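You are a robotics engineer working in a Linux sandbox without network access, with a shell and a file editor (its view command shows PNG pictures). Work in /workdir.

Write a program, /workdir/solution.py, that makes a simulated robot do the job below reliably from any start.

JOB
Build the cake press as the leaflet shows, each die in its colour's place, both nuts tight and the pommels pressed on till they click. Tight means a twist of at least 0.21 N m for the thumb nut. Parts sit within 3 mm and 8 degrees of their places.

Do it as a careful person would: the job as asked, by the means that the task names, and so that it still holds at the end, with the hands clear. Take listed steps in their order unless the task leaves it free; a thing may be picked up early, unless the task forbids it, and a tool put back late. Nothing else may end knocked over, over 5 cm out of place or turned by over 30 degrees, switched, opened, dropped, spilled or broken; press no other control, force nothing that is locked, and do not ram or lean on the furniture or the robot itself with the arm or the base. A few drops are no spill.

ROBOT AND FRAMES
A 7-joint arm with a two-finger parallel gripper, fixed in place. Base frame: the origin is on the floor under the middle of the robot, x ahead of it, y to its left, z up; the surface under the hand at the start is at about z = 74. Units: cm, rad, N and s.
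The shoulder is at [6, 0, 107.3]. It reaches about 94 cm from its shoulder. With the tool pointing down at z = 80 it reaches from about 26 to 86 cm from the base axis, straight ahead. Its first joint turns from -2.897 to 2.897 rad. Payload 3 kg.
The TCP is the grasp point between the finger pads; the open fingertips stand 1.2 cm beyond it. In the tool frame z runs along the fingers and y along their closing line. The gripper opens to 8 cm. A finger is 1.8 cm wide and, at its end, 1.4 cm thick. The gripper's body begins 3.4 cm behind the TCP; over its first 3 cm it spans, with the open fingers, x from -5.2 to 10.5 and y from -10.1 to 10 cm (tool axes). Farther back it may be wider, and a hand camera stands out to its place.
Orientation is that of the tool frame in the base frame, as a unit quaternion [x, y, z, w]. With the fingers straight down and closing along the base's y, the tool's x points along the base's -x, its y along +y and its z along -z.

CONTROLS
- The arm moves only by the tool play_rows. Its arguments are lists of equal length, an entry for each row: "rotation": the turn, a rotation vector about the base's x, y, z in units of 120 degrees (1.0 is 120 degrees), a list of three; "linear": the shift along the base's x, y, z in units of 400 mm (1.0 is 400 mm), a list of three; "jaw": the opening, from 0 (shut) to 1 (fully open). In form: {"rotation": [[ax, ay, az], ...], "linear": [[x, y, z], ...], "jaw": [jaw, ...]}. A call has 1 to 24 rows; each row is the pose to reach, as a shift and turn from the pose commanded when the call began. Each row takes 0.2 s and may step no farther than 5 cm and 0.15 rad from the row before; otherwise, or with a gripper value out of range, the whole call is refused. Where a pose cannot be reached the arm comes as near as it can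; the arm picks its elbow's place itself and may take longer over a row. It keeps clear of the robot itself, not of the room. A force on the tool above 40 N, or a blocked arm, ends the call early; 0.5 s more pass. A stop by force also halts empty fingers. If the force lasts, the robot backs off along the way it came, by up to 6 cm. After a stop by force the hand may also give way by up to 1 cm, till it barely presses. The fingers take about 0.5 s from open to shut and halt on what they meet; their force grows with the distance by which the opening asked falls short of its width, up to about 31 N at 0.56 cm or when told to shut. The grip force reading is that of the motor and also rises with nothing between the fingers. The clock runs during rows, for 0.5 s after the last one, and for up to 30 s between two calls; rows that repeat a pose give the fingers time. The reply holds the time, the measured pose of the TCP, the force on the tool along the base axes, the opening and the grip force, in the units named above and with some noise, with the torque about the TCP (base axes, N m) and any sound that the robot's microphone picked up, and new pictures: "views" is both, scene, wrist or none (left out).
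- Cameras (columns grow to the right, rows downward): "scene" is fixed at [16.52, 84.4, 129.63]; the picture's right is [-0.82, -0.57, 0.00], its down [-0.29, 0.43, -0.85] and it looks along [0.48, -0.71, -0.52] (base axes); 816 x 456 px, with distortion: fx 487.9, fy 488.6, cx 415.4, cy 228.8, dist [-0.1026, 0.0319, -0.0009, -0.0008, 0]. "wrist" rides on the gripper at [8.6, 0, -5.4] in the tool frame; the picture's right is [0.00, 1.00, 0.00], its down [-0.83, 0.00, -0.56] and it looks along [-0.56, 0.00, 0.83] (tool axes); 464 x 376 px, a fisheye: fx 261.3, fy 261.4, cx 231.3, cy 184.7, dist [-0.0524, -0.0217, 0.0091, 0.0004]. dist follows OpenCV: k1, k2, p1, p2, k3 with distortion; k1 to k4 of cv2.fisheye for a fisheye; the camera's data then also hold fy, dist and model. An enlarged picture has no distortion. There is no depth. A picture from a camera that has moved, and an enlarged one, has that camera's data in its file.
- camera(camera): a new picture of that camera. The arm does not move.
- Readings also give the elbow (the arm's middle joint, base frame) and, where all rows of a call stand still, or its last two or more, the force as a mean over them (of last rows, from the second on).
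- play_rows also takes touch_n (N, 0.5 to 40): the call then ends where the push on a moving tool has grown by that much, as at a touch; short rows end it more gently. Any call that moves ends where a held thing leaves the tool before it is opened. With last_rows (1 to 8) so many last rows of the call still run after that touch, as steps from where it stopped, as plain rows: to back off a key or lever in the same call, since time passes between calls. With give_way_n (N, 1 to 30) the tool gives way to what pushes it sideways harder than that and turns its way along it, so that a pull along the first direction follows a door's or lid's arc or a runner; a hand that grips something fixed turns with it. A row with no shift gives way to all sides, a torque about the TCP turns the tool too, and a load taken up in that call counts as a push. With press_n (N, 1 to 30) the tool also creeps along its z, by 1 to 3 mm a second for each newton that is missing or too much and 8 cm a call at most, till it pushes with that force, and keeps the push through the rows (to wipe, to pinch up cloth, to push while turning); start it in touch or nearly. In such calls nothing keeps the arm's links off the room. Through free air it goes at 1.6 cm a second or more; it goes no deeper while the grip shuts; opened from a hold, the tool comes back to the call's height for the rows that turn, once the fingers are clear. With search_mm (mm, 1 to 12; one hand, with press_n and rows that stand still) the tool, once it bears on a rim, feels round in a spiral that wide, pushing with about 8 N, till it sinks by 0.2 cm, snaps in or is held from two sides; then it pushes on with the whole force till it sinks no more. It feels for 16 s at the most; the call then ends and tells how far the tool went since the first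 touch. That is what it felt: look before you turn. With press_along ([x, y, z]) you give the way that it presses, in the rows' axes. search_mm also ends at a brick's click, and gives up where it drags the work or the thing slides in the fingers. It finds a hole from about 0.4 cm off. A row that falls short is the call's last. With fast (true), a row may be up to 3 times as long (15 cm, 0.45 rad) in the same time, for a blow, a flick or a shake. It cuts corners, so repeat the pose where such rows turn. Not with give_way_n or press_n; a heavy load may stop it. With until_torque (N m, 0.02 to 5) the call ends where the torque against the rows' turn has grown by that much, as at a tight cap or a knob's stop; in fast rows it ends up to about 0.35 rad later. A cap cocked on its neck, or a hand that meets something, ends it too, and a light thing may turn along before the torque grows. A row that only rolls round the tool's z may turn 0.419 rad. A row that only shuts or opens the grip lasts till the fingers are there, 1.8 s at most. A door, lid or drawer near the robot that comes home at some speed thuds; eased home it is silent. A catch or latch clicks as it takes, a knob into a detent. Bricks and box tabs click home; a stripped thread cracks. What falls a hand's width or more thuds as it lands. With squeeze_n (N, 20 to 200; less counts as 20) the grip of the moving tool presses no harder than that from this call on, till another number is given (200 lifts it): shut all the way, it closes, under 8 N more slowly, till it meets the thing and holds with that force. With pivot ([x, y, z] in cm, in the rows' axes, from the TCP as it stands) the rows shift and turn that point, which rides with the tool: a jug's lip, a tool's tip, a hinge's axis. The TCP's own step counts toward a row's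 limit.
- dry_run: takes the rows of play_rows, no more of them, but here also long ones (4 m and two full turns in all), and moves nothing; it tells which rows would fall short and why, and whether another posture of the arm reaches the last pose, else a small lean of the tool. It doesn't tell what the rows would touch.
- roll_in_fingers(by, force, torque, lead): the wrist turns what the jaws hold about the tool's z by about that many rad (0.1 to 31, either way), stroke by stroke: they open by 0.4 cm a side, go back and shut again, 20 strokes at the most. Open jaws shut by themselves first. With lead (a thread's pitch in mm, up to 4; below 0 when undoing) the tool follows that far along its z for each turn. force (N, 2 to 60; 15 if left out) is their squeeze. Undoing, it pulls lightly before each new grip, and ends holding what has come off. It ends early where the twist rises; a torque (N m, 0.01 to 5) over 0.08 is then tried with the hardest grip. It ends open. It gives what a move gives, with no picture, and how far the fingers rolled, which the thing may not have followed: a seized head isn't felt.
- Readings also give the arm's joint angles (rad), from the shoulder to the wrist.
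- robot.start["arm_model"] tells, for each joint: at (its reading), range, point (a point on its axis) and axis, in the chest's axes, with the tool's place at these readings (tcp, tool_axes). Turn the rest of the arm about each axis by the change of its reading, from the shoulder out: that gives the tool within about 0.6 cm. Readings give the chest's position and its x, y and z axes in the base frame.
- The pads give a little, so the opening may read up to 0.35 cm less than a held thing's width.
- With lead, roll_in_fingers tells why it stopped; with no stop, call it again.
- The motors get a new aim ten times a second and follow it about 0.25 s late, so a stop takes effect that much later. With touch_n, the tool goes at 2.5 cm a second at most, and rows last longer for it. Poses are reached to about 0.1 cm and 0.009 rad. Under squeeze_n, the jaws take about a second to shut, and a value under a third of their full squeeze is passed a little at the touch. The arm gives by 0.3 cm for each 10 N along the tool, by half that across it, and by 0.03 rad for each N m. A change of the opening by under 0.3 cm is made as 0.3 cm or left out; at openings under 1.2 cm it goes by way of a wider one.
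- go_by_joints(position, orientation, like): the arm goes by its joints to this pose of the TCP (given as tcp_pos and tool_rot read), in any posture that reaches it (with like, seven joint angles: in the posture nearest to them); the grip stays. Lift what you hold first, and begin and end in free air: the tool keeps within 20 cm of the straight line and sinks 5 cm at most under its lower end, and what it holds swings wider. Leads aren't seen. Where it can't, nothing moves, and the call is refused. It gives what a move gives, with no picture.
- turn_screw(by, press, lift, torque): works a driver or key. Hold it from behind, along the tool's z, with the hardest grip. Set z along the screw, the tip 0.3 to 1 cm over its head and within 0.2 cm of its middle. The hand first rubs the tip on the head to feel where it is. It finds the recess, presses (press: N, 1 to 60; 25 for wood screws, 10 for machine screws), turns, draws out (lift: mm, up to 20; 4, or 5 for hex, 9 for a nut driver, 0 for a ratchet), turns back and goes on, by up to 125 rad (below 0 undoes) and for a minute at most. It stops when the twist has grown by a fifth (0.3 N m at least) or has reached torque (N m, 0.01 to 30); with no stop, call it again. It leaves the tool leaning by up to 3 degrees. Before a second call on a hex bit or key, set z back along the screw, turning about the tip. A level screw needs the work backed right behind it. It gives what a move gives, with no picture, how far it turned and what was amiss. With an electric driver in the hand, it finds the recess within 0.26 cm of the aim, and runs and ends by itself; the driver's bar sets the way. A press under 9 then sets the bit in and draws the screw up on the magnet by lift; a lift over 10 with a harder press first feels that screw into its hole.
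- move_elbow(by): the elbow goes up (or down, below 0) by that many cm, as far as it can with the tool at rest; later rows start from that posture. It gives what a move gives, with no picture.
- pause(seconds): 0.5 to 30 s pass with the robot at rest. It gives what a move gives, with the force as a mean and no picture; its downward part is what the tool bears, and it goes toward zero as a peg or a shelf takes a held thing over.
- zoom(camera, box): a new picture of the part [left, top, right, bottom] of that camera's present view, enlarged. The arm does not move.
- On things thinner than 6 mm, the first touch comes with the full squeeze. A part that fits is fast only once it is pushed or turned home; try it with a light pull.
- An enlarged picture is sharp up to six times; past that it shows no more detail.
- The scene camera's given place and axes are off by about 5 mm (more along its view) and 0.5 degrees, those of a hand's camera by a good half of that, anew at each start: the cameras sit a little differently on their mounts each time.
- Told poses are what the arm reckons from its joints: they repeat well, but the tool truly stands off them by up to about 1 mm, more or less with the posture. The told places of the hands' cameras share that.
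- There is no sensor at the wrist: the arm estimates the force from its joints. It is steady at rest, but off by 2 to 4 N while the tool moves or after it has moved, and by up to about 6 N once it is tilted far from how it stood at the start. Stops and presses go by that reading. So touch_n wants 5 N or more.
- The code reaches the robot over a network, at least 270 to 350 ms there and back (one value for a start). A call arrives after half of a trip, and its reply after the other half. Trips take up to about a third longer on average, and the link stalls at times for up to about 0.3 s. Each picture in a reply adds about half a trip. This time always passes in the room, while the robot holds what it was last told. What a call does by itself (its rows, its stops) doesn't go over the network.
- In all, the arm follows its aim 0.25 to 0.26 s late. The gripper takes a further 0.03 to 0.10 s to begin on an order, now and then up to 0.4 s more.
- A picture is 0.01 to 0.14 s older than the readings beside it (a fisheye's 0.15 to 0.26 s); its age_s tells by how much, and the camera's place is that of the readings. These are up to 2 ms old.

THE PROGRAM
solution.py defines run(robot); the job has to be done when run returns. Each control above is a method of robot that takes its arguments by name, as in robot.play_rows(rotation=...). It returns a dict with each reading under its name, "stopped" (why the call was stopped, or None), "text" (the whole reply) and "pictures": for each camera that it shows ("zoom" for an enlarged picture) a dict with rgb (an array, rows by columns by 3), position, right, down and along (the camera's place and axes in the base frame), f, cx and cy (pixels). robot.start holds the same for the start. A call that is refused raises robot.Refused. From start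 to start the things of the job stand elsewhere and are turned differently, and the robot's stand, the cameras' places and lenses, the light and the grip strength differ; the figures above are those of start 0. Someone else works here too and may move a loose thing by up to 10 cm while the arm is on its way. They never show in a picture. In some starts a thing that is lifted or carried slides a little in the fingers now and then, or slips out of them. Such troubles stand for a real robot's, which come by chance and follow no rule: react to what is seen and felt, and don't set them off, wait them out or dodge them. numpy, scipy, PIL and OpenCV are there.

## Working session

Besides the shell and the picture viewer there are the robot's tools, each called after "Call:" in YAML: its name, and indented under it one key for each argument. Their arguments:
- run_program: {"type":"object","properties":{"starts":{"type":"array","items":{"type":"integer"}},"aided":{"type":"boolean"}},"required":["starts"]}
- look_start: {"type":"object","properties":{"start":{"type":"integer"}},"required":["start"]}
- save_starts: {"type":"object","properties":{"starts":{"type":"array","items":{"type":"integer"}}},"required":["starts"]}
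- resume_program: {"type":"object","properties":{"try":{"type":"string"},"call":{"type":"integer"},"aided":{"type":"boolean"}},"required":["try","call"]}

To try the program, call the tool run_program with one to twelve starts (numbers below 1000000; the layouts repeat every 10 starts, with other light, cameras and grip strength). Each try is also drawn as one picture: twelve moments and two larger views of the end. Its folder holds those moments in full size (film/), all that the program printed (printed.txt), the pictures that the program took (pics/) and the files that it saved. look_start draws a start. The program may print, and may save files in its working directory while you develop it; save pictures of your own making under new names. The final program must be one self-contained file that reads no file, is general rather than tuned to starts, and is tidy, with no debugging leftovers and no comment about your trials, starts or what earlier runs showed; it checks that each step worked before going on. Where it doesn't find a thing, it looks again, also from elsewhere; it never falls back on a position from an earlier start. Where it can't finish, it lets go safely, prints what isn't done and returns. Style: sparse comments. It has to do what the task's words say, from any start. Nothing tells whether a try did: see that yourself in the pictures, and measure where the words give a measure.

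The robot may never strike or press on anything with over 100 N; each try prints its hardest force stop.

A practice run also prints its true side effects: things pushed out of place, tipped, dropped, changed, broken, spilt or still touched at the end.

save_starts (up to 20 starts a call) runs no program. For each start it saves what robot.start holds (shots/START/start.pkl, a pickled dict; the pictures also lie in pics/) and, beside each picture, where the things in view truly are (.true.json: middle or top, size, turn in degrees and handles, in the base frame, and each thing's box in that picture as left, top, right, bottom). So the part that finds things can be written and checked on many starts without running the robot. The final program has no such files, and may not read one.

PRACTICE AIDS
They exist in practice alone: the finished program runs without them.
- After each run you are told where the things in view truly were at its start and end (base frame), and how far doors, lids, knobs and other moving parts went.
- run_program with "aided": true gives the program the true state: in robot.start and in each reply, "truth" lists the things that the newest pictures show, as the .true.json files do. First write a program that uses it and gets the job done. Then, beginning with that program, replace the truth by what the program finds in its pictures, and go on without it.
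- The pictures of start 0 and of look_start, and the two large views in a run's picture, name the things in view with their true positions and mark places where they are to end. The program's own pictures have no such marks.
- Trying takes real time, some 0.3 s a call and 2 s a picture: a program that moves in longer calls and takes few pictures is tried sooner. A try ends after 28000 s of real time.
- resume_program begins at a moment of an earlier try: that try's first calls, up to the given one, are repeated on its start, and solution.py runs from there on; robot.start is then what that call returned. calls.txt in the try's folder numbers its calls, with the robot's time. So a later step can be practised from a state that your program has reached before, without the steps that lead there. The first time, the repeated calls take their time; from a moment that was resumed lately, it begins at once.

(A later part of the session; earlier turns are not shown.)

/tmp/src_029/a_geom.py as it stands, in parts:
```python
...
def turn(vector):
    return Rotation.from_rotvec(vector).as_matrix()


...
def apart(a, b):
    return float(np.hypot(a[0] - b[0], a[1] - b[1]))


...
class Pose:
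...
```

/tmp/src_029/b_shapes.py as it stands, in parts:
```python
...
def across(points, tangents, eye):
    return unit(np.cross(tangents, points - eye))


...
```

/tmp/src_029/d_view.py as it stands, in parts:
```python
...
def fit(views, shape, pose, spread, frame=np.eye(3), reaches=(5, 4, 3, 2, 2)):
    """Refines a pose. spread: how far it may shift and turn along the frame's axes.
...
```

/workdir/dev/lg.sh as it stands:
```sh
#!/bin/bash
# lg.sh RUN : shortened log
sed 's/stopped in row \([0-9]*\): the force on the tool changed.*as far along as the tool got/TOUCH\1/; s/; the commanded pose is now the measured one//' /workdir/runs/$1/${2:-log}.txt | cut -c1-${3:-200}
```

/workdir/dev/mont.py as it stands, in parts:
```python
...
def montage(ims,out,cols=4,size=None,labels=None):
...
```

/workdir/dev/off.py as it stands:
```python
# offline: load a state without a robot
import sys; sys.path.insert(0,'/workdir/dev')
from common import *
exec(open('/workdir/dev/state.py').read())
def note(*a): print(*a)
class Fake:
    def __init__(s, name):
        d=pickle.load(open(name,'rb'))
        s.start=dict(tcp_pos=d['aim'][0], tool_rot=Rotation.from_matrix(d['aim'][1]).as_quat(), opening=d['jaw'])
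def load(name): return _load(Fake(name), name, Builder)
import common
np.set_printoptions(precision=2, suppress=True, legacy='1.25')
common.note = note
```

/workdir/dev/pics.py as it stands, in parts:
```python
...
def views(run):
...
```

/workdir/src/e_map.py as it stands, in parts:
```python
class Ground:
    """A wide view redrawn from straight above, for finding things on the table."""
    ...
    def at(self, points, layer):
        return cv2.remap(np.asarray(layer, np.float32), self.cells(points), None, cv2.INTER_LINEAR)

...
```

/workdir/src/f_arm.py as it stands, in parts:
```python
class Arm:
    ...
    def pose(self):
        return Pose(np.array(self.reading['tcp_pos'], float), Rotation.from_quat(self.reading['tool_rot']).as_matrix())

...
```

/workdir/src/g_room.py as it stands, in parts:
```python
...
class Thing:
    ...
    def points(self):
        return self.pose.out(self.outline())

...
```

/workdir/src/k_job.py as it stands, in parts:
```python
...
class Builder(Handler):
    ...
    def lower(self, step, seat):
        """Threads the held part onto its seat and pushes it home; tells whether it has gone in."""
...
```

View /tmp/m0.png

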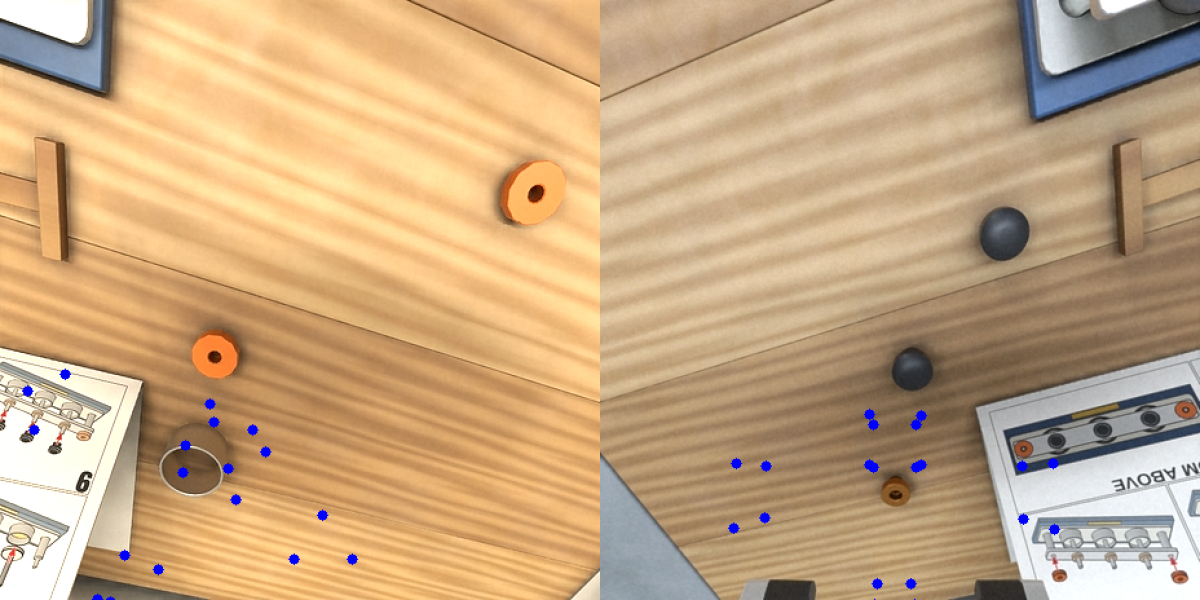

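```bash
cd /workdir && for r in 027_start19 029_start29 028_start29 026_start9; do echo $r; grep -A1 'sight bush' runs/$r/log.txt | grep -v '\[1[0-9] 0 -\?0\]$' | grep sight | cut -c1-120; done; dev/lg.sh 029_start29 raw 170 | awk '$0 ~ /\[(8[6-9]|9[01])\.[0-9]* -2[4-7]/' | head; python - <<'E'
import json,glob
d=json.load(open(glob.glob('/workdir/shots/9/pics/*scene.true.json')[0]))
print(type(d)); 
for t in (d if isinstance(d,list) else d['things'] if 'things' in d else d.values()): print(str(t)[:200]) if 'leaf' in str(t).lower() or 'card' in str(t).lower() else None
E
cat > /tmp/t6.py <<'E'
exec(open('/workdir/dev/pics.py').read())
get,d=views('runs/029_start29')
ns=[int(l.split()[0][1:]) for l in open('runs/029_start29/raw.txt') if ' zoom ' in l]
wide=[n for n in ns if n<80 and get(n).f<600 and get(n).pose.p[2]>117]
print([(n,get(n).pose.p.round(0)) for n in wide])
ims=[np.clip(get(n).rgb*1.1,0,255).astype(np.uint8) for n in wide if apart(get(n).pose.p,(6,0))>55][:3]
montage(ims,'/tmp/m0.png',3,size=520)
E
python /tmp/t6.py
```

```text
027_start19
#353 sight bush 0.992 [0.108 0.079 0.048] [-0 -0 0] [174.949 -14.112 -34.465]
029_start29
#446 sight bush 0.846 [-0.004 0.025 -0.005] [-0 -0 -0] [180 -12.104 -38.837]
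#460 sight bush 0.879 [-0.003 0.001 -0.005] [-0 -0 -0] [185 -4.637 -21.273]
028_start29
026_start9
#443 play_rows 24 {} 834.8 [87.07 -25.23 87.47] [-2.6 0.6 0.2] 4.08 0 [-0.517 1.025 0.26 1.269 -0.578 0.232 -2.597] None
#444 play_rows 2 {} 836 [87.81 -25.41 86.82] [-1.9 -0.4 0.1] 4.08 0 [-0.517 1.07 0.258 1.22 -0.649 0.19 -2.719] None
#445 play_rows 16 {'touch_n': 12} 840 [87.79 -25.51 79.13] [-2 1.3 0.3] 4.08 0.1 [-0.482 1.25 0.213 1.086 -0.661 0.136 -2.702] None
#447 play_rows 1 {} 841.5 [87.79 -25.5 79.16] [-1.9 1.2 0.4] 4.08 0.1 [-0.482 1.248 0.213 1.086 -0.661 0.136 -2.702] None
#448 play_rows 9 {'touch_n': 12} 844.1 [90.4 -26.3 75.96] [-3.7 -0.1 2.4] 4.08 0.2 [-0.454 1.545 0.342 0.637 -0.572 0.298 -2.916] None
#449 play_rows 4 {} 846 [90.41 -26.27 75.98] [-3.1 0.5 0.6] 2.46 41.9 [-0.449 1.541 0.33 0.635 -0.578 0.302 -2.906] None
#450 play_rows 12 {} 849.2 [87.09 -25.19 76.17] [-2 -1.4 -0.1] 2.46 42.2 [-0.468 1.299 0.185 1.066 -0.674 0.099 -2.677] None
#451 play_rows 4 {} 851 [87.1 -25.17 76.16] [-2.8 -0.2 -0.6] 4.08 0.1 [-0.461 1.297 0.173 1.066 -0.672 0.099 -2.662] None
#458 play_rows 3 {} 870.2 [86.78 -25.17 86.78] [-3.9 -0.5 0.9] 4.08 0 [-0.529 1.101 0.372 1.04 -0.41 0.677 -3.07] None
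#459 play_rows 18 {'touch_n': 12} 874.6 [86.75 -25.19 77.94] [-1.4 -0.1 1.8] 4.08 0.1 [-0.497 1.288 0.342 0.922 -0.426 0.602 -3.075] None
<class 'dict'>
[(3, array([ 49.,  26., 119.])), (5, array([ 56.,   2., 119.])), (34, array([ 25., -19., 119.])), (42, array([ 33.,   2., 119.])), (47, array([ 22.,  22., 119.])), (52, array([ 34.,  51., 119.])), (54, array([ 55.,  32., 119.])), (59, array([ 64.,   5., 119.])), (63, array([ 59., -23., 119.])), (67, array([ 43., -45., 119.]))]
```

View /tmp/m0.png

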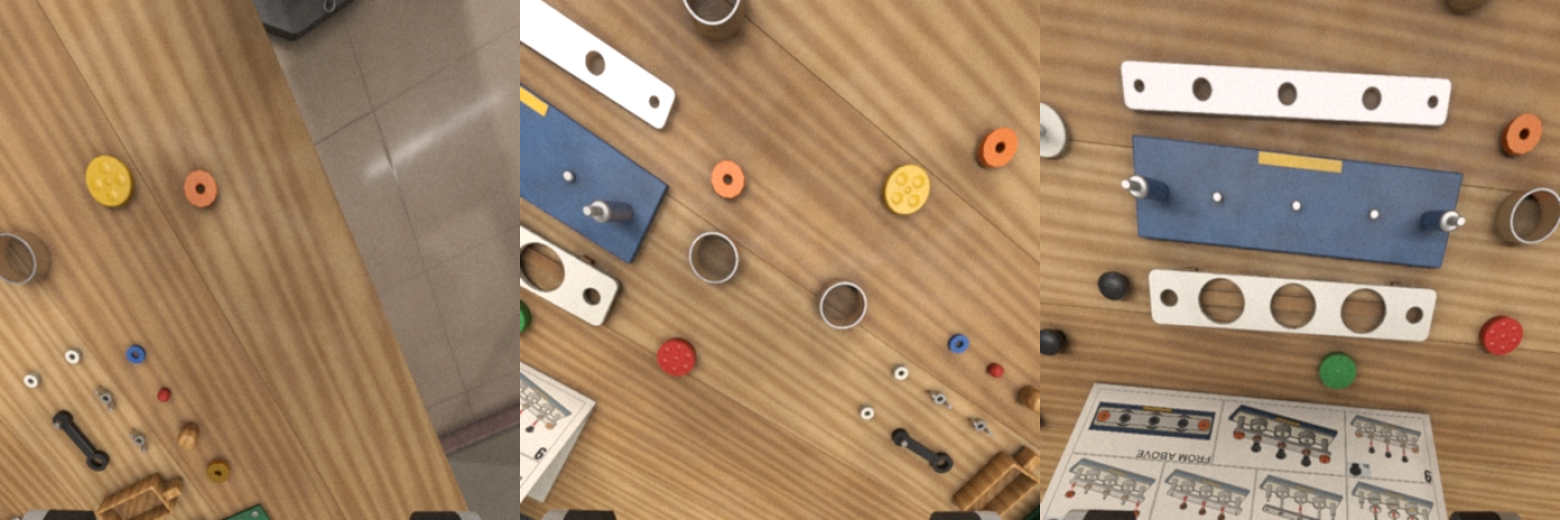

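```bash
cd /workdir && cat > /tmp/t7.py <<'E'
exec(open('/workdir/dev/pics.py').read())
class Card:
    rough=0.03
    def __init__(s,W):
        t=np.linspace(0.5,16,40); u=np.linspace(-W/2+.5,W/2-.5,60)
        s.points=np.vstack([np.outer(u,X),np.outer(t,Y)+W/2*X,np.outer(t,Y)-W/2*X]); s.tangents=np.vstack([np.tile(X,(60,1)),np.tile(Y,(80,1))])
    def edges(s,eye): return s.points, across(s.points,s.tangents,eye)
res={}
for run in ('029_start29','027_start19','029_start21'):
    get,d=views('runs/'+run)
    ns=[int(l.split()[0][1:]) for l in open(f'runs/{run}/raw.txt') if ' zoom ' in l]
    vs=[get(n) for n in ns if 30<n<80]; vs=[v for v in vs if v.f<600 and v.pose.p[2]>117 and v.pose.p[0]>52]
    # bright, unsaturated component
    masks=[]
    for v in vs:
        G=Ground(v,d['table']); lab,n=ndimage.label(ndimage.binary_opening(G.inside&~G.wood&(G.points[...,0]>80),iterations=2))
        masks.append((G,ndimage.binary_fill_holes(lab>0)))
    def pose(x): return Pose(np.array([x[0],x[1],d['table']]),turn((x[2]-np.pi/2)*Z)@turn(x[3]*X))
    best=None
    for x0 in np.arange(80,92,.7):
      for y0 in np.arange(-20,12,1.0):
        for yaw in np.arange(-.2,.21,.05):
            for k in (1.05,):
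                P=pose([x0,y0,yaw,k]); c=Card(40); c.points
                o=np.vstack([np.tile(Y,(60,1)),np.tile(-X,(40,1)),np.tile(X,(40,1))])*.9
                s=0
                for G,m in masks:
                    a,b=P.out(c.points+o)[None,::4],P.out(c.points-o)[None,::4]
                    s+=((G.at(a,m)-G.at(b,m))*G.at(b,G.inside)*G.at(a,G.inside)).sum()
                if not best or s>best[0]: best=(s,[x0,y0,yaw,k])
    out=[]
    for W in (38,39,40,41,42):
      for k in (.9,1.0,1.1,1.2):
        p,s=fit(vs,Card(W),pose([*best[1][:3],k]),[1,1,0.05,.2,0.01,.1],pose([*best[1][:3],0]).R,reaches=(14,12,9,7,5,4,3,2)); out.append((s,W,p))
    s,W,p=max(out,key=lambda o:o[0]); print(run,len(vs),round(s,2),W,p.p,'slope',np.degrees(p.tilt),'yaw',np.degrees(p.yaw)); res[run]=(W,p.p,p.R)
pickle.dump(res,open('/tmp/cards.pkl','wb'))
E
time python /tmp/t7.py
```

```text
029_start29 3 0.92 42 [85.36  3.24 74.06] slope 62.90439040687954 yaw -90.30437347339007
027_start19 3 0.89 42 [85.37  3.29 74.09] slope 62.72169044763543 yaw -90.39749646998709
029_start21 3 0.93 42 [85.1  -8.79 74.07] slope 62.645560524172275 yaw -87.72997234539419
real	0m20.507s
user	0m19.235s
sys	0m0.406s
```

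```bash
cd /workdir; ls; wc -l src/*.py; ls dev; ls tries 2>/dev/null | tail -20
```

```text
dev
pics
runs
shots
solution.py
src
start0
  112 src/a_geom.py
   87 src/b_shapes.py
   79 src/c_parts.py
  132 src/d_view.py
  115 src/e_map.py
  143 src/f_arm.py
  179 src/g_room.py
   69 src/h_eye.py
  246 src/i_bench.py
  311 src/j_handle.py
  296 src/k_job.py
 1769 total
base.py
build.sh
cal1.py
cal2.py
common.py
cover.py
d1.py
d2.py
d3.py
d4.py
det1.py
det2.py
dims.py
ed.py
fk.py
harness.py
lg.sh
mont.py
off.py
pics.py
prof.py
refit.py
sheet.py
show.py
st1.py
state.py
stats.py
t_drop.py
t_fine.py
t_job.py
t_reach.py
t_stress.py
t_survey.py
t_x.py
v1.py
```

```bash
cd /workdir; cat src/a_geom.py src/b_shapes.py src/c_parts.py
```

```text
"""Builds the three-cake press with one arm and its wrist camera. Units: cm, rad, N."""
import itertools
from contextlib import contextmanager, suppress
from dataclasses import dataclass, field

import cv2
import numpy as np
from scipy import ndimage
from scipy.optimize import least_squares
from scipy.spatial import cKDTree
from scipy.spatial.transform import Rotation

X, Y, Z = np.eye(3)
DOWN = np.diag([-1.0, 1.0, -1.0])


class Trouble(Exception):
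    """A step did not work."""


class Stopped(Trouble):
    """The arm did not get where it was sent."""


def turn(vector):
    return Rotation.from_rotvec(vector).as_matrix()


def turn_of(matrix):
    return Rotation.from_matrix(matrix).as_rotvec()


def unit(v):
    return v / np.maximum(np.linalg.norm(v, axis=-1, keepdims=True), 1e-9)


def heading(angle):
    return np.stack([np.cos(angle), np.sin(angle), np.zeros_like(angle)], -1)


def wrap(angle, span=2 * np.pi):
    return (angle + span / 2) % span - span / 2


def apart(a, b):
    return float(np.hypot(a[0] - b[0], a[1] - b[1]))


def level(p, z):
    return np.array([p[0], p[1], z], float)


def swing(a, b):
    """The shortest turn that takes direction a to direction b."""
    axis = np.cross(a, b)
    return unit(axis) * np.arctan2(np.linalg.norm(axis), a @ b)


def ball(centre, radius):
    return centre + radius * np.vstack([np.eye(3), -np.eye(3)])


def corners(boxes):
    return np.array([corner for box in boxes for corner in itertools.product(*np.transpose(box))])


def grid(*axes):
    """All sums of steps along the given (direction, reach, step) axes."""
    lines = [np.outer(np.arange(-round(reach / step), round(reach / step) + 1) * step, way)
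             for way, reach, step in axes]
    points = np.zeros((1, 3))
    for line in lines:
        points = (points[:, None] + line).reshape(-1, 3)
    return points


@dataclass
class Pose:
    p: np.ndarray
    R: np.ndarray = field(default_factory=lambda: np.eye(3))

    def __matmul__(self, other):
        return Pose(self.p + self.R @ other.p, self.R @ other.R)

    def inverse(self):
        return Pose(-self.R.T @ self.p, self.R.T)

    def out(self, points):
        return np.asarray(points, float) @ self.R.T + self.p

    def into(self, points):
        return (np.asarray(points, float) - self.p) @ self.R

    def moved(self, shift, spin=(0, 0, 0)):
        return Pose(self.p + shift, turn(spin) @ self.R)

    def spun(self, reach, step, axis=Z):
        return [self.moved(0, spin) for spin in grid((axis, reach, step))]

    def gap(self, other):
        return float(np.linalg.norm(other.p - self.p)), float(np.linalg.norm(turn_of(other.R @ self.R.T)))

    def toward(self, other, share):
        return self.moved(share * (other.p - self.p), share * turn_of(other.R @ self.R.T))

    @property
    def tilt(self):
        return float(np.arccos(np.clip(self.R[2, 2], -1, 1)))

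    @property
    def yaw(self):
        return float(np.arctan2(self.R[1, 0], self.R[0, 0]))


# Shapes. edges(eye) gives the edge points seen from there, each with the direction across its edge.

def across(points, tangents, eye):
    return unit(np.cross(tangents, points - eye))


def circle(radius, centre, count):
    angles = (np.arange(count) + 0.5) * 2 * np.pi / count
    return radius * heading(angles) + centre, heading(angles + np.pi / 2)


class Turned:
    """A solid of revolution, given by its half section as (radius, height) corners.
    From over it, only what lies above the given height shows; rough is how far the real thing is from round."""
    CELL = 0.01

    def __init__(self, *section, above=-1.0, rough=0.0):
        self.section = np.array(section, float)
        self.radius, self.height = self.section.max(0)
        self.above, self.rough = above, rough
        solid = np.zeros((int(self.height / self.CELL) + 9, int(self.radius / self.CELL) + 9), np.uint8)
        cv2.fillPoly(solid, [np.round(self.section / self.CELL).astype(np.int32) + [0, 4]], 1)
        self.solid = cv2.erode(solid, np.ones((3, 3), np.uint8)) > 0

    def rings(self):
        corners = self.section[np.linalg.norm(self.section - np.roll(self.section, 1, 0), axis=1) > 0.3]
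        middles = (self.section + np.roll(self.section, 1, 0))[np.abs(np.diff(self.section[:, 1], prepend=0)) > 3] / 2
        return np.vstack([circle(r, h * Z, int(1 + 7 * r))[0] for r, h in (*corners, *middles)])

    def edges(self, eye):
        points, normals = [], []
        sides = np.roll(self.section, -1, 0) - self.section
        ways = unit(sides)
        distance, bearing = np.hypot(eye[0], eye[1]) + 1e-6, np.arctan2(eye[1], eye[0])
        for i, (r, h) in enumerate(self.section):
            if r > 0 and ways[i] @ ways[i - 1] < 0.93:
                p, t = circle(r, h * Z, int(30 + 25 * r))
                points.append(p)
                normals.append(across(p, t, eye))
            nr, nz = ways[i, 1], -ways[i, 0]
            length = np.linalg.norm(sides[i])
            if nr > 0.05 and length > 0.2:
                count = int(3 + 4 * length)
                rs, hs = (self.section[i] + np.outer((np.arange(count) + 0.5) / count, sides[i])).T
                cosine = (rs * nr + (hs - eye[2]) * nz) / (distance * nr)
                ok = np.abs(cosine) < 1
                for sign in (1, -1):
                    out = heading(bearing + sign * np.arccos(cosine[ok]))
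                    points.append(out * rs[ok, None] + np.outer(hs[ok], Z))
                    normals.append(out * nr + nz * Z)
        points, normals = np.vstack(points), np.vstack(normals)
        rays = points[:, None] + unit(eye - points)[:, None] * np.geomspace(0.03, 11, 90)[:, None]
        rows = np.clip(rays[..., 2] / self.CELL + 4.5, 0, self.solid.shape[0] - 1).astype(int)
        cols = np.clip(np.hypot(rays[..., 0], rays[..., 1]) / self.CELL + 0.5, 0, self.solid.shape[1] - 1)
        seen = ~self.solid[rows, cols.astype(int)].any(1) & ((points[:, 2] > self.above) | (eye[2] < 0))
        return points[seen], normals[seen]


class Drawn:
    """Level rectangles (x, y, z, length, width) and circles (x, y, z, radius)."""
    rough = 0.0

    def __init__(self, rectangles=(), circles=()):
        parts = [circle(r, np.array([x, y, z]), int(24 + 18 * r)) for x, y, z, r in circles]
        for x, y, z, length, width in rectangles:
            for sign in (1, -1):
                for along, other, a, b in ((X, Y, length, width), (Y, X, width, length)):
                    steps = np.linspace(-1, 1, int(8 + 1.5 * a)) * max(a / 2 - 0.8, 0.3 * a)
                    parts.append((np.outer(steps, along) + sign * b / 2 * other + [x, y, z],
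                                  np.tile(along, (len(steps), 1))))
        self.points, self.tangents = (np.vstack(p) for p in zip(*parts))

    def edges(self, eye):
        return self.points, across(self.points, self.tangents, eye)


class Group:
    rough = 0.0

    def __init__(self, *members):
        self.members = [(shape, np.array(at, float)) for shape, at in members]

    def edges(self, eye):
        found = [(shape.edges(eye - at), at) for shape, at in self.members]
        return np.vstack([e[0] + at for e, at in found]), np.vstack([e[1] for e, _ in found])


# The press. Heights count from each part's underside; the base's frame lies in the middle of its top,
# with x along it and the yellow stripe toward -y.

PITCH, SPAN = 7.8, 13.5
BASE_THICK, SHOULDER, STUD_TOP = 1.6, 6.2, 8.6

PEG = Turned((0, 0), (0.5, 0), (0.5, 0.45), (0.35, 0.6), (0, 0.6), above=0.1)
POST = Turned((0, 0), (0.9, 0), (0.9, SHOULDER - 0.15), (0.75, SHOULDER), (0.4, SHOULDER),
              (0.4, STUD_TOP - 0.2), (0.3, STUD_TOP), (0, STUD_TOP), above=4.5)
STRIPE = Drawn([(0, -3.8, 0, 8, 1)])
PEGS = Group(*((PEG, k * PITCH * X) for k in (-1, 0, 1)))
POSTS = Group((POST, -SPAN * X), (POST, SPAN * X))
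BASE = Group((STRIPE, 0 * X), (PEGS, 0 * X), (POSTS, 0 * X))
BASE_RIM = Group((STRIPE, 0 * X), (Drawn([(0, 0, 0, 32, 9)]), 0 * X))


def drilled(length, width, thick, big, small):
    holes = [(k * PITCH, 0, thick, big) for k in (-1, 0, 1)] + [(k * SPAN, 0, thick, small) for k in (-1, 1)]
    return Drawn([(0, 0, thick, length - 0.06, width - 0.06)], holes)


DIE = Turned((0, 0.7), (0.55, 0.7), (0.55, 0), (2.13, 0), (2.2, 0.07), (2.2, 1.5), (2.1, 1.6), (0, 1.6), above=0.02)
TUBE = Turned((2.26, 0.05), (2.46, 0.05), (2.46, 3.38), (2.26, 3.38))
PLUNGER = Turned((0, 0), (2.05, 0), (2.2, 0.15), (2.2, 0.91), (0.5, 0.91), (0.5, 9.05), (0.35, 9.2), (0, 9.2))
BUSH = Turned((0.55, 0), (0.7, 0), (0.795, 0.1), (0.795, 1.04), (1.3, 1.04), (1.3, 1.86), (1.26, 1.9),
              (0.61, 1.9), (0.55, 1.84))
NUT = Turned((0.45, 0), (0.9, 0), (0.9, 0.6), (1.615, 0.6), (1.615, 1.66), (0.45, 1.66), above=0.3, rough=0.03)
POMMEL = Turned((0, 1.2), (0.55, 1.2), (0.55, 0), (0.98, 0), (0.98, 1.24), (1.5, 1.59), (1.5, 2.39), (1.15, 2.68),
                (0.6, 2.9), (0, 2.97))

# What shows of a seat from above.
DIE_TOP, TUBE_TOP = Turned(*DIE.section, above=1.0), Turned(*TUBE.section, above=3.0)
STEM_TOP, STUD = Turned(*PLUNGER.section, above=8.0), Turned(*POST.section, above=7.4)
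FLANGE = Turned(*BUSH.section, above=1.1)


@dataclass(eq=False)
class Kind:
    name: str
    count: int
    shape: object
    width: float
    height: float
    tips: float           # height of the fingertips in the grasp
    face: tuple           # radius and height of the circle that shows best from above
    tint: tuple           # ranges of log red/green, green/blue and brightness against the wood
    rests: tuple = (0,)   # the tilts, in degrees, at which it can lie on the table
    waist: float = 0.0    # where along its axis it is taken when it has fallen over
    length: float = 0.0

    def resting(self, place, R):
        """Its pose when, turned by R, it lies with its middle over a place."""
        section = np.array([(self.length / 2, 0)]) if self.length else self.shape.section
        lift = (section @ [np.hypot(*R[:2, 2]), -R[2, 2]]).max()
        return Pose(level(place - self.height / 2 * R[:, 2], place[2] + lift), R)


def die(colour, tint):
    return Kind(f'{colour} die', 1, DIE, 4.4, 1.6, 0.88, (2.2, 1.55), tint, (0, 90, 180), 1.6)


ANY = (-9, 9)
PALE = ((-0.38, -0.05), (-0.48, -0.1), (-0.25, 9))
YELLOW = die('yellow', ((-0.3, 0.2), (0.17, 9), ANY))
RED = die('red', ((0.2, 9), (-9, 0.1), ANY))
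GREEN = die('green', ((-9, -0.38), (-0.2, 9), ANY))
TUBES = Kind('tube', 3, TUBE, 4.92, 3.4, 1.8, (2.36, 3.4), ((-0.2, 0.2), (-0.25, 0.17), (-9, 0.3)), (0, 90), 2.6)
PLUNGERS = Kind('plunger', 3, PLUNGER, 1.0, 9.2, 6.8, (2.2, 0.9), PALE, (0, 102), 7.0)
BUSHES = Kind('bush', 3, BUSH, 2.6, 1.9, 1.15, (1.3, 1.9), ((-0.25, 0.45), (-0.25, 9), ANY), (0, 63, 90, 180), 1.75)
NUTS = Kind('thumb nut', 2, NUT, 3.2, 1.66, 0.35, (1.6, 1.66), ((0.1, 9), (-0.25, 9), ANY), (0, 40, 90, 180), 1.65)
POMMELS = Kind('pommel', 3, POMMEL, 3.0, 2.9, 1.1, (1.5, 2.3), ((-0.4, 0.02), (-0.55, -0.05), (-9, -0.1)),
               (0, 72, 90, 135, 180), 2.0)
ROUND = (YELLOW, RED, GREEN, TUBES, PLUNGERS, BUSHES, NUTS, POMMELS)
PLATE = Kind('bed plate', 1, drilled(31, 5.8, 0.8, 2.51, 0.98), 5.8, 0.8, 0.1, (2.5, 2.0), PALE, length=31)
BAR = Kind('guide bar', 1, drilled(30, 3.6, 1.0, 0.87, 0.48), 3.6, 1.0, 0.25, (0.85, 1.0), PALE, length=30)
STAND = Kind('base', 1, BASE, 9.0, 0, 0, (0, BASE_THICK), ((-9, -0.25), (-9, -0.36), ANY), length=32)
REST = Kind('rest under the plate', 1, None, 6.8, 1.2, 0, (), TUBES.tint, length=24)
```

```bash
cd /workdir; cat src/d_view.py src/e_map.py src/f_arm.py
```

```text
# Pictures and the fitting of shapes to them.

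class View:
    """An enlarged (pinhole) picture; hidden(points) tells what the hand covers."""
    MIX = np.array([[0.3, 0.5, 0.2], [1.2, -1.2, 0], [0.45, 0.45, -0.9]], np.float32)

    def __init__(self, picture, pose, hidden=None):
        self.rgb = np.asarray(picture['rgb'], np.float32)
        self.pose, self.f = pose, picture['f']
        self.centre = np.array([picture['cx'], picture['cy']]) - 0.5
        self.size = np.array(self.rgb.shape[1::-1])
        self.hidden = hidden or (lambda points: np.zeros(len(points), bool))
        self.sharp = cv2.GaussianBlur(self.rgb, (0, 0), 0.9) @ self.MIX.T
        self.blurred = {}

    def project(self, points):
        c = self.pose.into(points)
        return c[..., :2] / np.maximum(c[..., 2:], 1e-3) * self.f + self.centre

    def shows(self, points, margin=4):
        uv = self.project(points)
        return ((uv > margin) & (uv < self.size - 1 - margin)).all(-1)

    def sample(self, image, points):
        uv = self.project(points).astype(np.float32)
        return cv2.remap(image, uv[..., 0], uv[..., 1], cv2.INTER_LINEAR, borderMode=cv2.BORDER_REPLICATE)

    def pixel(self, point):
        return float(self.pose.into(point)[..., 2].mean() / self.f)

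    def cover(self, outline):
        """From now on, what lies behind this outline counts as hidden."""
        hull, hidden = cv2.convexHull(self.project(outline).astype(np.int32)), self.hidden
        mask = cv2.fillConvexPoly(np.zeros(self.rgb.shape[:2], np.uint8), hull, 1)
        cv2.polylines(mask, [hull], True, 1, int(0.25 / self.pixel(outline)) + 1)
        self.hidden = lambda points: hidden(points) | (self.sample(mask, points[None])[0] > 0)

    def edges(self, shape, pose):
        points, normals = shape.edges(pose.into(self.pose.p))
        points, normals = pose.out(points), normals @ pose.R.T
        seen = self.shows(points) & ~self.hidden(points)
        return points[seen], normals[seen]

    def slopes(self, blur):
        if blur not in self.blurred:
            soft = cv2.GaussianBlur(self.sharp, (0, 0), blur)
            self.blurred[blur] = [g * (blur + 1) / (soft[..., :1] + 20) for g in np.gradient(soft, axis=(0, 1))]
        return self.blurred[blur]

    def match(self, shape, pose, shifts, step):
        """How well the shape's edges lie on the picture's, for each shift."""
        points, normals = self.edges(shape, pose)
        if len(points) < 12:
            return np.zeros(len(shifts))
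        thin = 1 + len(points) // 260
        points, normals = points[::thin], normals[::thin]
        blur = max(round(0.55 * step / self.pixel(points), 1), 0.8)
        places = points + shifts[:, None]
        gy, gx = (self.sample(slope, places) for slope in self.slopes(blur))
        nx, ny = unit(normals @ self.pose.R[:, :2]).T[..., None]
        force = np.linalg.norm(gx * nx + gy * ny, axis=2) - np.linalg.norm(gx * ny - gy * nx, axis=2)
        force = np.maximum(force, 0) * self.shows(places, 0)
        return (force / (force + 0.07)).mean(1)

    def offsets(self, points, normals, reach):
        """Distance to the picture's edge along each normal, and that edge's weight."""
        pixel = self.pixel(points)
        steps = np.arange(-2 * reach - 3, 2 * reach + 4) / 2
        tangents = unit(np.cross(normals, points - self.pose.p))
        line = points[:, None] + normals[:, None] * (steps * pixel)[:, None]
        values = sum(self.sample(self.sharp, line + tangents[:, None] * k * pixel) for k in (-1.5, 0, 1.5)) / 3
        slope = np.linalg.norm(values[:, 2:] - values[:, :-2], axis=2) / (values[..., 0].mean(1, keepdims=True) + 20)
        before, here, after = slope[:, :-2], slope[:, 1:-1], slope[:, 2:]
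        steps = steps[2:-2]
        peaks = np.where((here >= before) & (here > after), here, 0)
        pick = np.arange(len(points)), np.argmax(peaks * np.exp(-0.5 * (steps / (0.7 * reach)) ** 2), 1)
        bend = np.minimum(before[pick] - 2 * here[pick] + after[pick], -1e-9)
        fine = np.clip(0.5 * (before[pick] - after[pick]) / bend, -1, 1)
        force = np.maximum(peaks[pick] - 0.008, 0)
        return (steps[pick[1]] + fine / 2) * pixel, force / (force + 0.03)


def robust(rows, offsets, weights, prior, drift, tolerance):
    """Least squares that drops outliers; prior holds each unknown's spread about -drift."""
    step = np.zeros(rows.shape[1])
    for limit in (3, 2, 1.4, 1, 1):
        miss = (offsets - rows @ step) / (limit * tolerance)
        w = weights * np.maximum(1 - miss ** 2, 0) ** 2 / tolerance ** 2
        step = np.linalg.solve(rows.T * w @ rows + np.diag(prior ** -2.0),
                               rows.T @ (w * offsets) - drift / prior ** 2)
    return step


LOOSE = (1, 1, 1, 0.15, 0.15, 0.2)


def fit(views, shape, pose, spread, frame=np.eye(3), reaches=(5, 4, 3, 2, 2)):
    """Refines a pose. spread: how far it may shift and turn along the frame's axes.
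    Returns the pose and the share of the shape's edges that the pictures bear out."""
    prior, drift, support = np.maximum(np.array(spread, float), 1e-5), np.zeros(6), 0.0
    for reach in reaches:
        found = []
        for view in views:
            points, normals = view.edges(shape, pose)
            if len(points) >= 12:
                offsets, weights = view.offsets(points, normals, max(reach, int(2 * shape.rough / view.pixel(points))))
                rows = np.hstack([normals @ frame, np.cross(points - pose.p, normals) @ frame])
                found.append((rows, offsets, weights, np.full(len(points), view.pixel(points))))
        if not found:
            return pose, 0.0
        rows, offsets, weights, pixel = (np.concatenate(f) for f in zip(*found))
        step = robust(rows, offsets, weights, prior, drift, np.maximum(pixel * (0.8 + 0.4 * reach), 2.5 * shape.rough))
        pose, drift = pose.moved(frame @ step[:3], frame @ step[3:]), drift + step
        close = np.abs(offsets - rows @ step) < np.maximum(1.1 * pixel, 0.015 + shape.rough)
        support = float(np.mean(close * np.minimum(2.5 * weights, 1)))
    return pose, support


def search(view, shape, poses, spread, axes, step, frame=np.eye(3)):
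    """Tries the poses over a grid of (direction, reach) axes and refines the best places."""
    shifts = grid(*((way, reach, step) for way, reach in axes))
    scores = np.array([view.match(shape, pose, shifts, step) for pose in poses])
    results, top = [], scores.max()
    for _ in range(5):
        i, k = np.unravel_index(scores.argmax(), scores.shape)
        if scores[i, k] < 0.75 * top:
            break
        results.append(fit([view], shape, poses[i].moved(shifts[k]), spread, frame))
        scores[max(i - 1, 0):i + 2, np.linalg.norm(shifts - shifts[k], axis=1) < 1.8 * step] = 0
    return max(results, key=lambda r: r[1])


class Ground:
    """A wide view redrawn from straight above, for finding things on the table."""
    CELL = 0.14

    def __init__(self, view, table):
        self.view, self.table, self.z = view, table, table + 1.6
        rays = np.c_[(corners([((0, 0), view.size)]) - view.centre) / view.f, np.ones(4)] @ view.pose.R.T
        feet = view.pose.p + rays * ((self.z - view.pose.p[2]) / np.minimum(rays[:, 2:], -0.4))
        xs, ys = np.meshgrid(*(np.arange(a, b, self.CELL) for a, b in zip(feet.min(0)[:2], feet.max(0))))
        self.points = np.dstack([xs, ys, np.full_like(xs, self.z)])
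        self.inside = view.shows(self.points, 2)
        self.middle = np.median(self.points[self.inside], 0)
        rgb = cv2.GaussianBlur(view.sample(view.rgb, self.points), (0, 0), 0.7)
        logs = np.log(rgb + 8)
        tint = np.dstack([-np.diff(logs), logs[..., 1]])
        woody = self.inside & self.within(tint, ((0.06, 0.45), (0.15, 0.65), ANY))
        self.tint = tint - np.median(tint[woody if woody.any() else self.inside], 0)
        self.wood = self.inside & self.within(self.tint, ((-0.12, 0.16), (-0.13, 0.2), (-1.0, 0.6)))
        soft = rgb @ View.MIX.T
        gy, gx = np.gradient(soft, axis=(0, 1))
        slope = np.sqrt((gx * gx + gy * gy).sum(2)) + 1e-6
        weight = self.inside / (slope * (slope + 0.05 * (soft[..., 0] + 20)))
        self.grain = (gx * gx - gy * gy).sum(2) * weight, (2 * gx * gy).sum(2) * weight

    @staticmethod
    def within(tint, ranges):
        low, high = np.array(ranges).T
        return ((tint > low) & (tint < high)).all(-1)

    def scale(self, height):
        return (self.view.pose.p[2] - self.z) / (self.view.pose.p[2] - self.table - height)

    def foot(self, point, height):
        return level(self.view.pose.p + (point - self.view.pose.p) / self.scale(height), self.table)

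    def rounds(self, kinds=ROUND, rise=0.0):
        """(score, kind, place) of every circle with the size and colour of a part on the wood, or this much higher."""
        found = []
        for kind in kinds:
            radius = kind.face[0] * self.scale(kind.face[1] + rise) / self.CELL
            y, x = np.mgrid[2 * (slice(-int(radius + 3), int(radius + 3) + 1),)]
            r = np.hypot(x, y) + 1e-9
            ring = np.exp(-((r - radius) ** 2))
            ring /= ring.sum() * r * r
            score = sum(cv2.filter2D(g, -1, ring * k, borderType=cv2.BORDER_CONSTANT)
                        for g, k in zip(self.grain, (x * x - y * y, 2 * x * y)))
            spokes = heading(np.arange(32) * np.pi / 16)[:, :2]
            for at in np.argwhere((score > 0.42) & (score == ndimage.maximum_filter(score, 15))):
                face, around = (tuple(np.clip(np.rint(at + spokes * d), 0, np.array(score.shape) - 1).astype(int).T)
                                for d in (0.68 * radius, radius + 1.0 / self.CELL))
                if (self.inside[face].all() and (rise or self.wood[around].mean() > 0.4)
                        and self.within(np.median(self.tint[face], 0), kind.tint)):
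                    found.append((float(score[tuple(at)]), kind, self.foot(self.points[tuple(at)], kind.face[1])))
        return sorted(found, key=lambda f: -f[0])

    def slab(self, kind):
        """Score and pose of the patch that looks most like a long part."""
        coarse = 3
        mask = (self.within(self.tint, kind.tint) & self.inside).astype(np.float32)
        mask = cv2.blur(mask, (coarse, coarse))[::coarse, ::coarse]
        cell = coarse * self.CELL / self.scale(kind.face[1])
        half = int((kind.length / 2 + 3) / cell)
        y, x = np.mgrid[-half:half + 1, -half:half + 1] * cell
        best = (0.0, None)
        for yaw in np.radians(np.arange(0, 180, 2)):
            u, v = x * np.cos(yaw) + y * np.sin(yaw), y * np.cos(yaw) - x * np.sin(yaw)
            out = np.maximum(np.abs(u) - kind.length / 2, np.abs(v) - kind.width / 2)
            holes = (np.hypot(wrap(u, PITCH), v) < kind.face[0]) & (np.abs(u) < 1.5 * PITCH)
            body = (out < 0) & ~holes
            around = (out < 1.5) & ~body
            score = cv2.filter2D(mask, -1, body / body.sum() - around / around.sum(), borderType=cv2.BORDER_CONSTANT)
            i, j = np.unravel_index(score.argmax(), score.shape)
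            if score[i, j] > best[0]:
                place = self.foot(self.points[coarse * i, coarse * j], kind.face[1])
                best = float(score[i, j]), Pose(place + (kind.face[1] - kind.height) * Z, turn(yaw * Z))
        return best

    def drawn(self, points):
        eye = self.view.pose.p
        return eye + (points - eye) * self.scale(points[..., 2:] - self.table)

    def cells(self, points):
        return ((self.drawn(points) - self.points[0, 0])[..., :2] / self.CELL).astype(np.float32)

    def at(self, points, layer):
        return cv2.remap(np.asarray(layer, np.float32), self.cells(points), None, cv2.INTER_LINEAR)

    def behind(self, thing):
        hull = cv2.convexHull(self.cells(thing.points())).astype(np.int32)
        mask = cv2.fillConvexPoly(np.zeros(self.wood.shape, np.uint8), hull, 1)
        return cv2.polylines(mask, [hull], True, 1, 5) > 0

    def strangeness(self, known):
        """A function that tells how deep points show inside the outline of something unknown."""
        familiar = np.any([self.wood, *map(self.behind, known)], 0)
        depth = ndimage.distance_transform_edt(~ndimage.binary_opening(familiar, iterations=3)) * self.CELL
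        depth = (np.minimum(depth, 10) * self.inside).astype(np.float32)
        return lambda points: float(self.at(points[None], depth).max())

    def patches(self, kind, where, known):
        """Places of patches, of about a part's colour, that are neither wood nor one of the known things."""
        odd, coloured = self.inside & ~self.wood & where, self.within(self.tint, kind.tint)
        stark = ndimage.binary_opening(coloured & ~self.wood, iterations=2)
        for thing in known:
            odd &= ~self.behind(thing) | (stark & ~self.within(self.tint, thing.kind.tint))
        labels, count = ndimage.label(ndimage.binary_dilation(odd, iterations=3))
        coloured, places = coloured | (kind is TUBES), []
        for label in range(1, count + 1):
            patch = (labels == label) & odd
            middle = self.points[patch].mean(0)
            if 0.8 < patch.sum() * self.CELL ** 2 < 45 and coloured[patch].mean() > 0.2:
                places += [self.foot(middle, 1.3)] * (not self.view.hidden(middle[None])[0])
        return places


class Arm:
    """Moves the hand. A stance is radius, bearing, height, twist against the bearing, and lean (x, y)."""
    UPPER_ARM, FOREARM, CRANK, OFFSET, FLANGE = 32.7, 39.3, 0.212, 8.8, 20.7
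    TWISTS = np.radians([-102, 192])

    def __init__(self, robot):
        self.robot, self.reading, self.jaw = robot, robot.start, 8.0
        self.aim, self.loaded, self.sounds, self.shunned = self.pose, False, '', []
        self.shoulder = np.add(robot.start['chest position'], robot.start['arm_model']['point'][1])

    @property
    def pose(self):
        return Pose(np.array(self.reading['tcp_pos'], float), Rotation.from_quat(self.reading['tool_rot']).as_matrix())

    @property
    def opening(self):
        return self.reading['opening']

    def bearing(self, point):
        return float(np.arctan2(point[1] - self.shoulder[1], point[0] - self.shoulder[0]))

    def stance(self, pose):
        lean, bearing = swing(-Z, pose.R[:, 2]), self.bearing(pose.p)
        twist = Pose(pose.p, turn(-lean) @ pose.R @ DOWN).yaw - bearing
        middle = self.TWISTS.mean()
        return np.array([apart(pose.p, self.shoulder), bearing, pose.p[2], middle + wrap(twist - middle), *lean[:2]])

    def posed(self, stance):
        radius, bearing, z, twist, *lean = stance
        return Pose(level(self.shoulder + radius * heading(bearing), z),
                    turn([*lean, 0]) @ turn((bearing + twist) * Z) @ DOWN)

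    def at(self, point, twist=0.0, lean=0.0):
        """The hand at a point; with a lean above 0 the fingers point away from the robot."""
        bearing = self.bearing(point)
        return self.posed([apart(point, self.shoulder), bearing, point[2], twist,
                           *lean * heading(bearing - np.pi / 2)[:2]])

    def posture(self, pose):
        """With the elbow up: the wrist's centre, the forearm's direction, the direction from the wrist to the
        tool's axis, and how much steeper than the forearm the tool points."""
        along = pose.R[:, 2]
        wrist = flange = pose.p - self.FLANGE * along
        for _ in range(4):
            line = wrist - self.shoulder
            span, ahead = np.linalg.norm(line), unit(level(line, 0))
            cosine = (span ** 2 + self.FOREARM ** 2 - self.UPPER_ARM ** 2) / (2 * span * self.FOREARM)
            slope = np.arcsin(line[2] / span) - np.arccos(min(cosine, 1)) - self.CRANK
            forearm = ahead * np.cos(slope) + Z * np.sin(slope)
            out = unit(forearm - (forearm @ along) * along)
            out *= np.copysign(1, out @ ahead)
            wrist = flange - self.OFFSET * out
        return wrist, forearm, out, np.arctan2(-along[2], along @ ahead) + slope

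    def limbs(self, pose):
        """The forearm's direction, the front ends of it and of the lobe on its left, and their thickness.
        A wrist that is nearly straight rolls to share the hand's twist; the elbow swings to share a sideways lean."""
        wrist, forearm, out, bend = self.posture(pose)
        along, ends = pose.R[:, 2], []
        for roll in (0, np.interp(bend, (0.15, 0.45, 0.6), (0.65, 0.4, 0)) * np.sign(0.8 - self.stance(pose)[3])):
            rolled = turn(roll * along) @ out
            ends += [wrist + self.OFFSET * (out - rolled) + left * np.cross(rolled, along) for left in (0, 7.5)]
        return forearm, np.array(ends), 5.8 + 7 * abs(along @ heading(self.bearing(pose.p) + np.pi / 2))

    def reaches(self, pose, spare=0.0):
        wrist, _, out, bend = self.posture(pose)
        x, y, _ = -out @ pose.R
        twists = np.array([self.stance(pose)[3], np.arctan2(y, x)])
        return (21.5 + spare < np.linalg.norm(wrist - self.shoulder) < 71.8 - spare
                and (np.abs(wrap(twists - self.TWISTS.mean())) < np.ptp(self.TWISTS) / 2).all()
                and (pose.R[2, 2] < -0.995 or bend > 0.15)
                and not any(np.less(pose.gap(bad), (1.5, 0.3)).all() for bad in self.shunned))

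    @contextmanager
    def trying(self, goal):
        """A pose on the way to which the arm is stopped is not chosen again."""
        try:
            yield
        except Stopped:
            self.shunned.append(goal)
            raise

    def ask(self, control, **arguments):
        try:
            return getattr(self.robot, control)(**arguments)
        except self.robot.Refused as refusal:
            raise Trouble(f'{control} was refused: {refusal}') from None

    def call(self, control, **arguments):
        self.reading = self.ask(control, **arguments)
        self.aim = self.pose
        self.sounds += str(self.reading.get('heard', ''))
        if self.loaded and (self.opening < 0.4 or 'left the tool' in str(self.reading['stopped'])):
            self.loaded = False
            raise Trouble('the part slipped out of the fingers')
        return self.reading['stopped']

    def play(self, poses, **options):
        """Runs through the poses, one a row. Returns why it was stopped, or None."""
        for first in range(0, len(poses), 24):
            rows, aim = poses[first:first + 24], self.aim
            stopped = self.call('play_rows', linear=[((row.p - aim.p) / 40).tolist() for row in rows],
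                                rotation=[(turn_of(row.R @ aim.R.T) / np.radians(120)).tolist() for row in rows],
                                jaw=[self.jaw / 8] * len(rows), **options)
            if stopped:
                return stopped
            if 'press_n' not in options:
                if np.greater(self.pose.gap(rows[-1]), (1.0, 0.07)).any():
                    return 'it fell short'
                # The joints move in small steps, so a reading only nudges the belief in what was commanded.
                self.aim = rows[-1].toward(self.pose, 0.25 if first + 24 >= len(poses) else 0)
        return None

    def follow(self, path, step=4.5, **options):
        """Goes along a path with a soft start and end, by at most step cm a row."""
        path = [self.aim, *path]
        marks = np.cumsum([0] + [max(np.divide(a.gap(b), (step, min(0.04 * step + 0.01, 0.135)))) + 1e-9
                                 for a, b in zip(path, path[1:])])
        count = int(np.ceil(marks[-1])) + (2 if step > 1 else 0)
        speeds = np.minimum(np.minimum(np.arange(count) + 1, count - np.arange(count)), 2 if step > 1 else 1)
        places = np.interp(np.cumsum(speeds) / speeds.sum() * marks[-1], marks, np.arange(len(path)))
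        legs = np.minimum(places.astype(int), len(path) - 2)
        return self.play([path[i].toward(path[i + 1], s - i) for i, s in zip(legs, places)], **options)

    def go(self, *path, step=4.5):
        stopped = self.follow(path, step)
        if stopped:
            raise Stopped(f'the arm was stopped: {stopped}')

    def creep(self, goal):
        """Goes slowly, and no further than to a touch."""
        if self.follow([goal], 0.5, touch_n=12):
            raise Stopped('the hand met something on its way')

    def grip(self, opening):
        self.jaw = float(np.clip(opening, 0, 8))
        self.play([self.aim] * 4)

    def raise_elbow(self):
        if abs(self.reading['joint angles'][2]) > 0.45:
            self.call('move_elbow', by=25)
```

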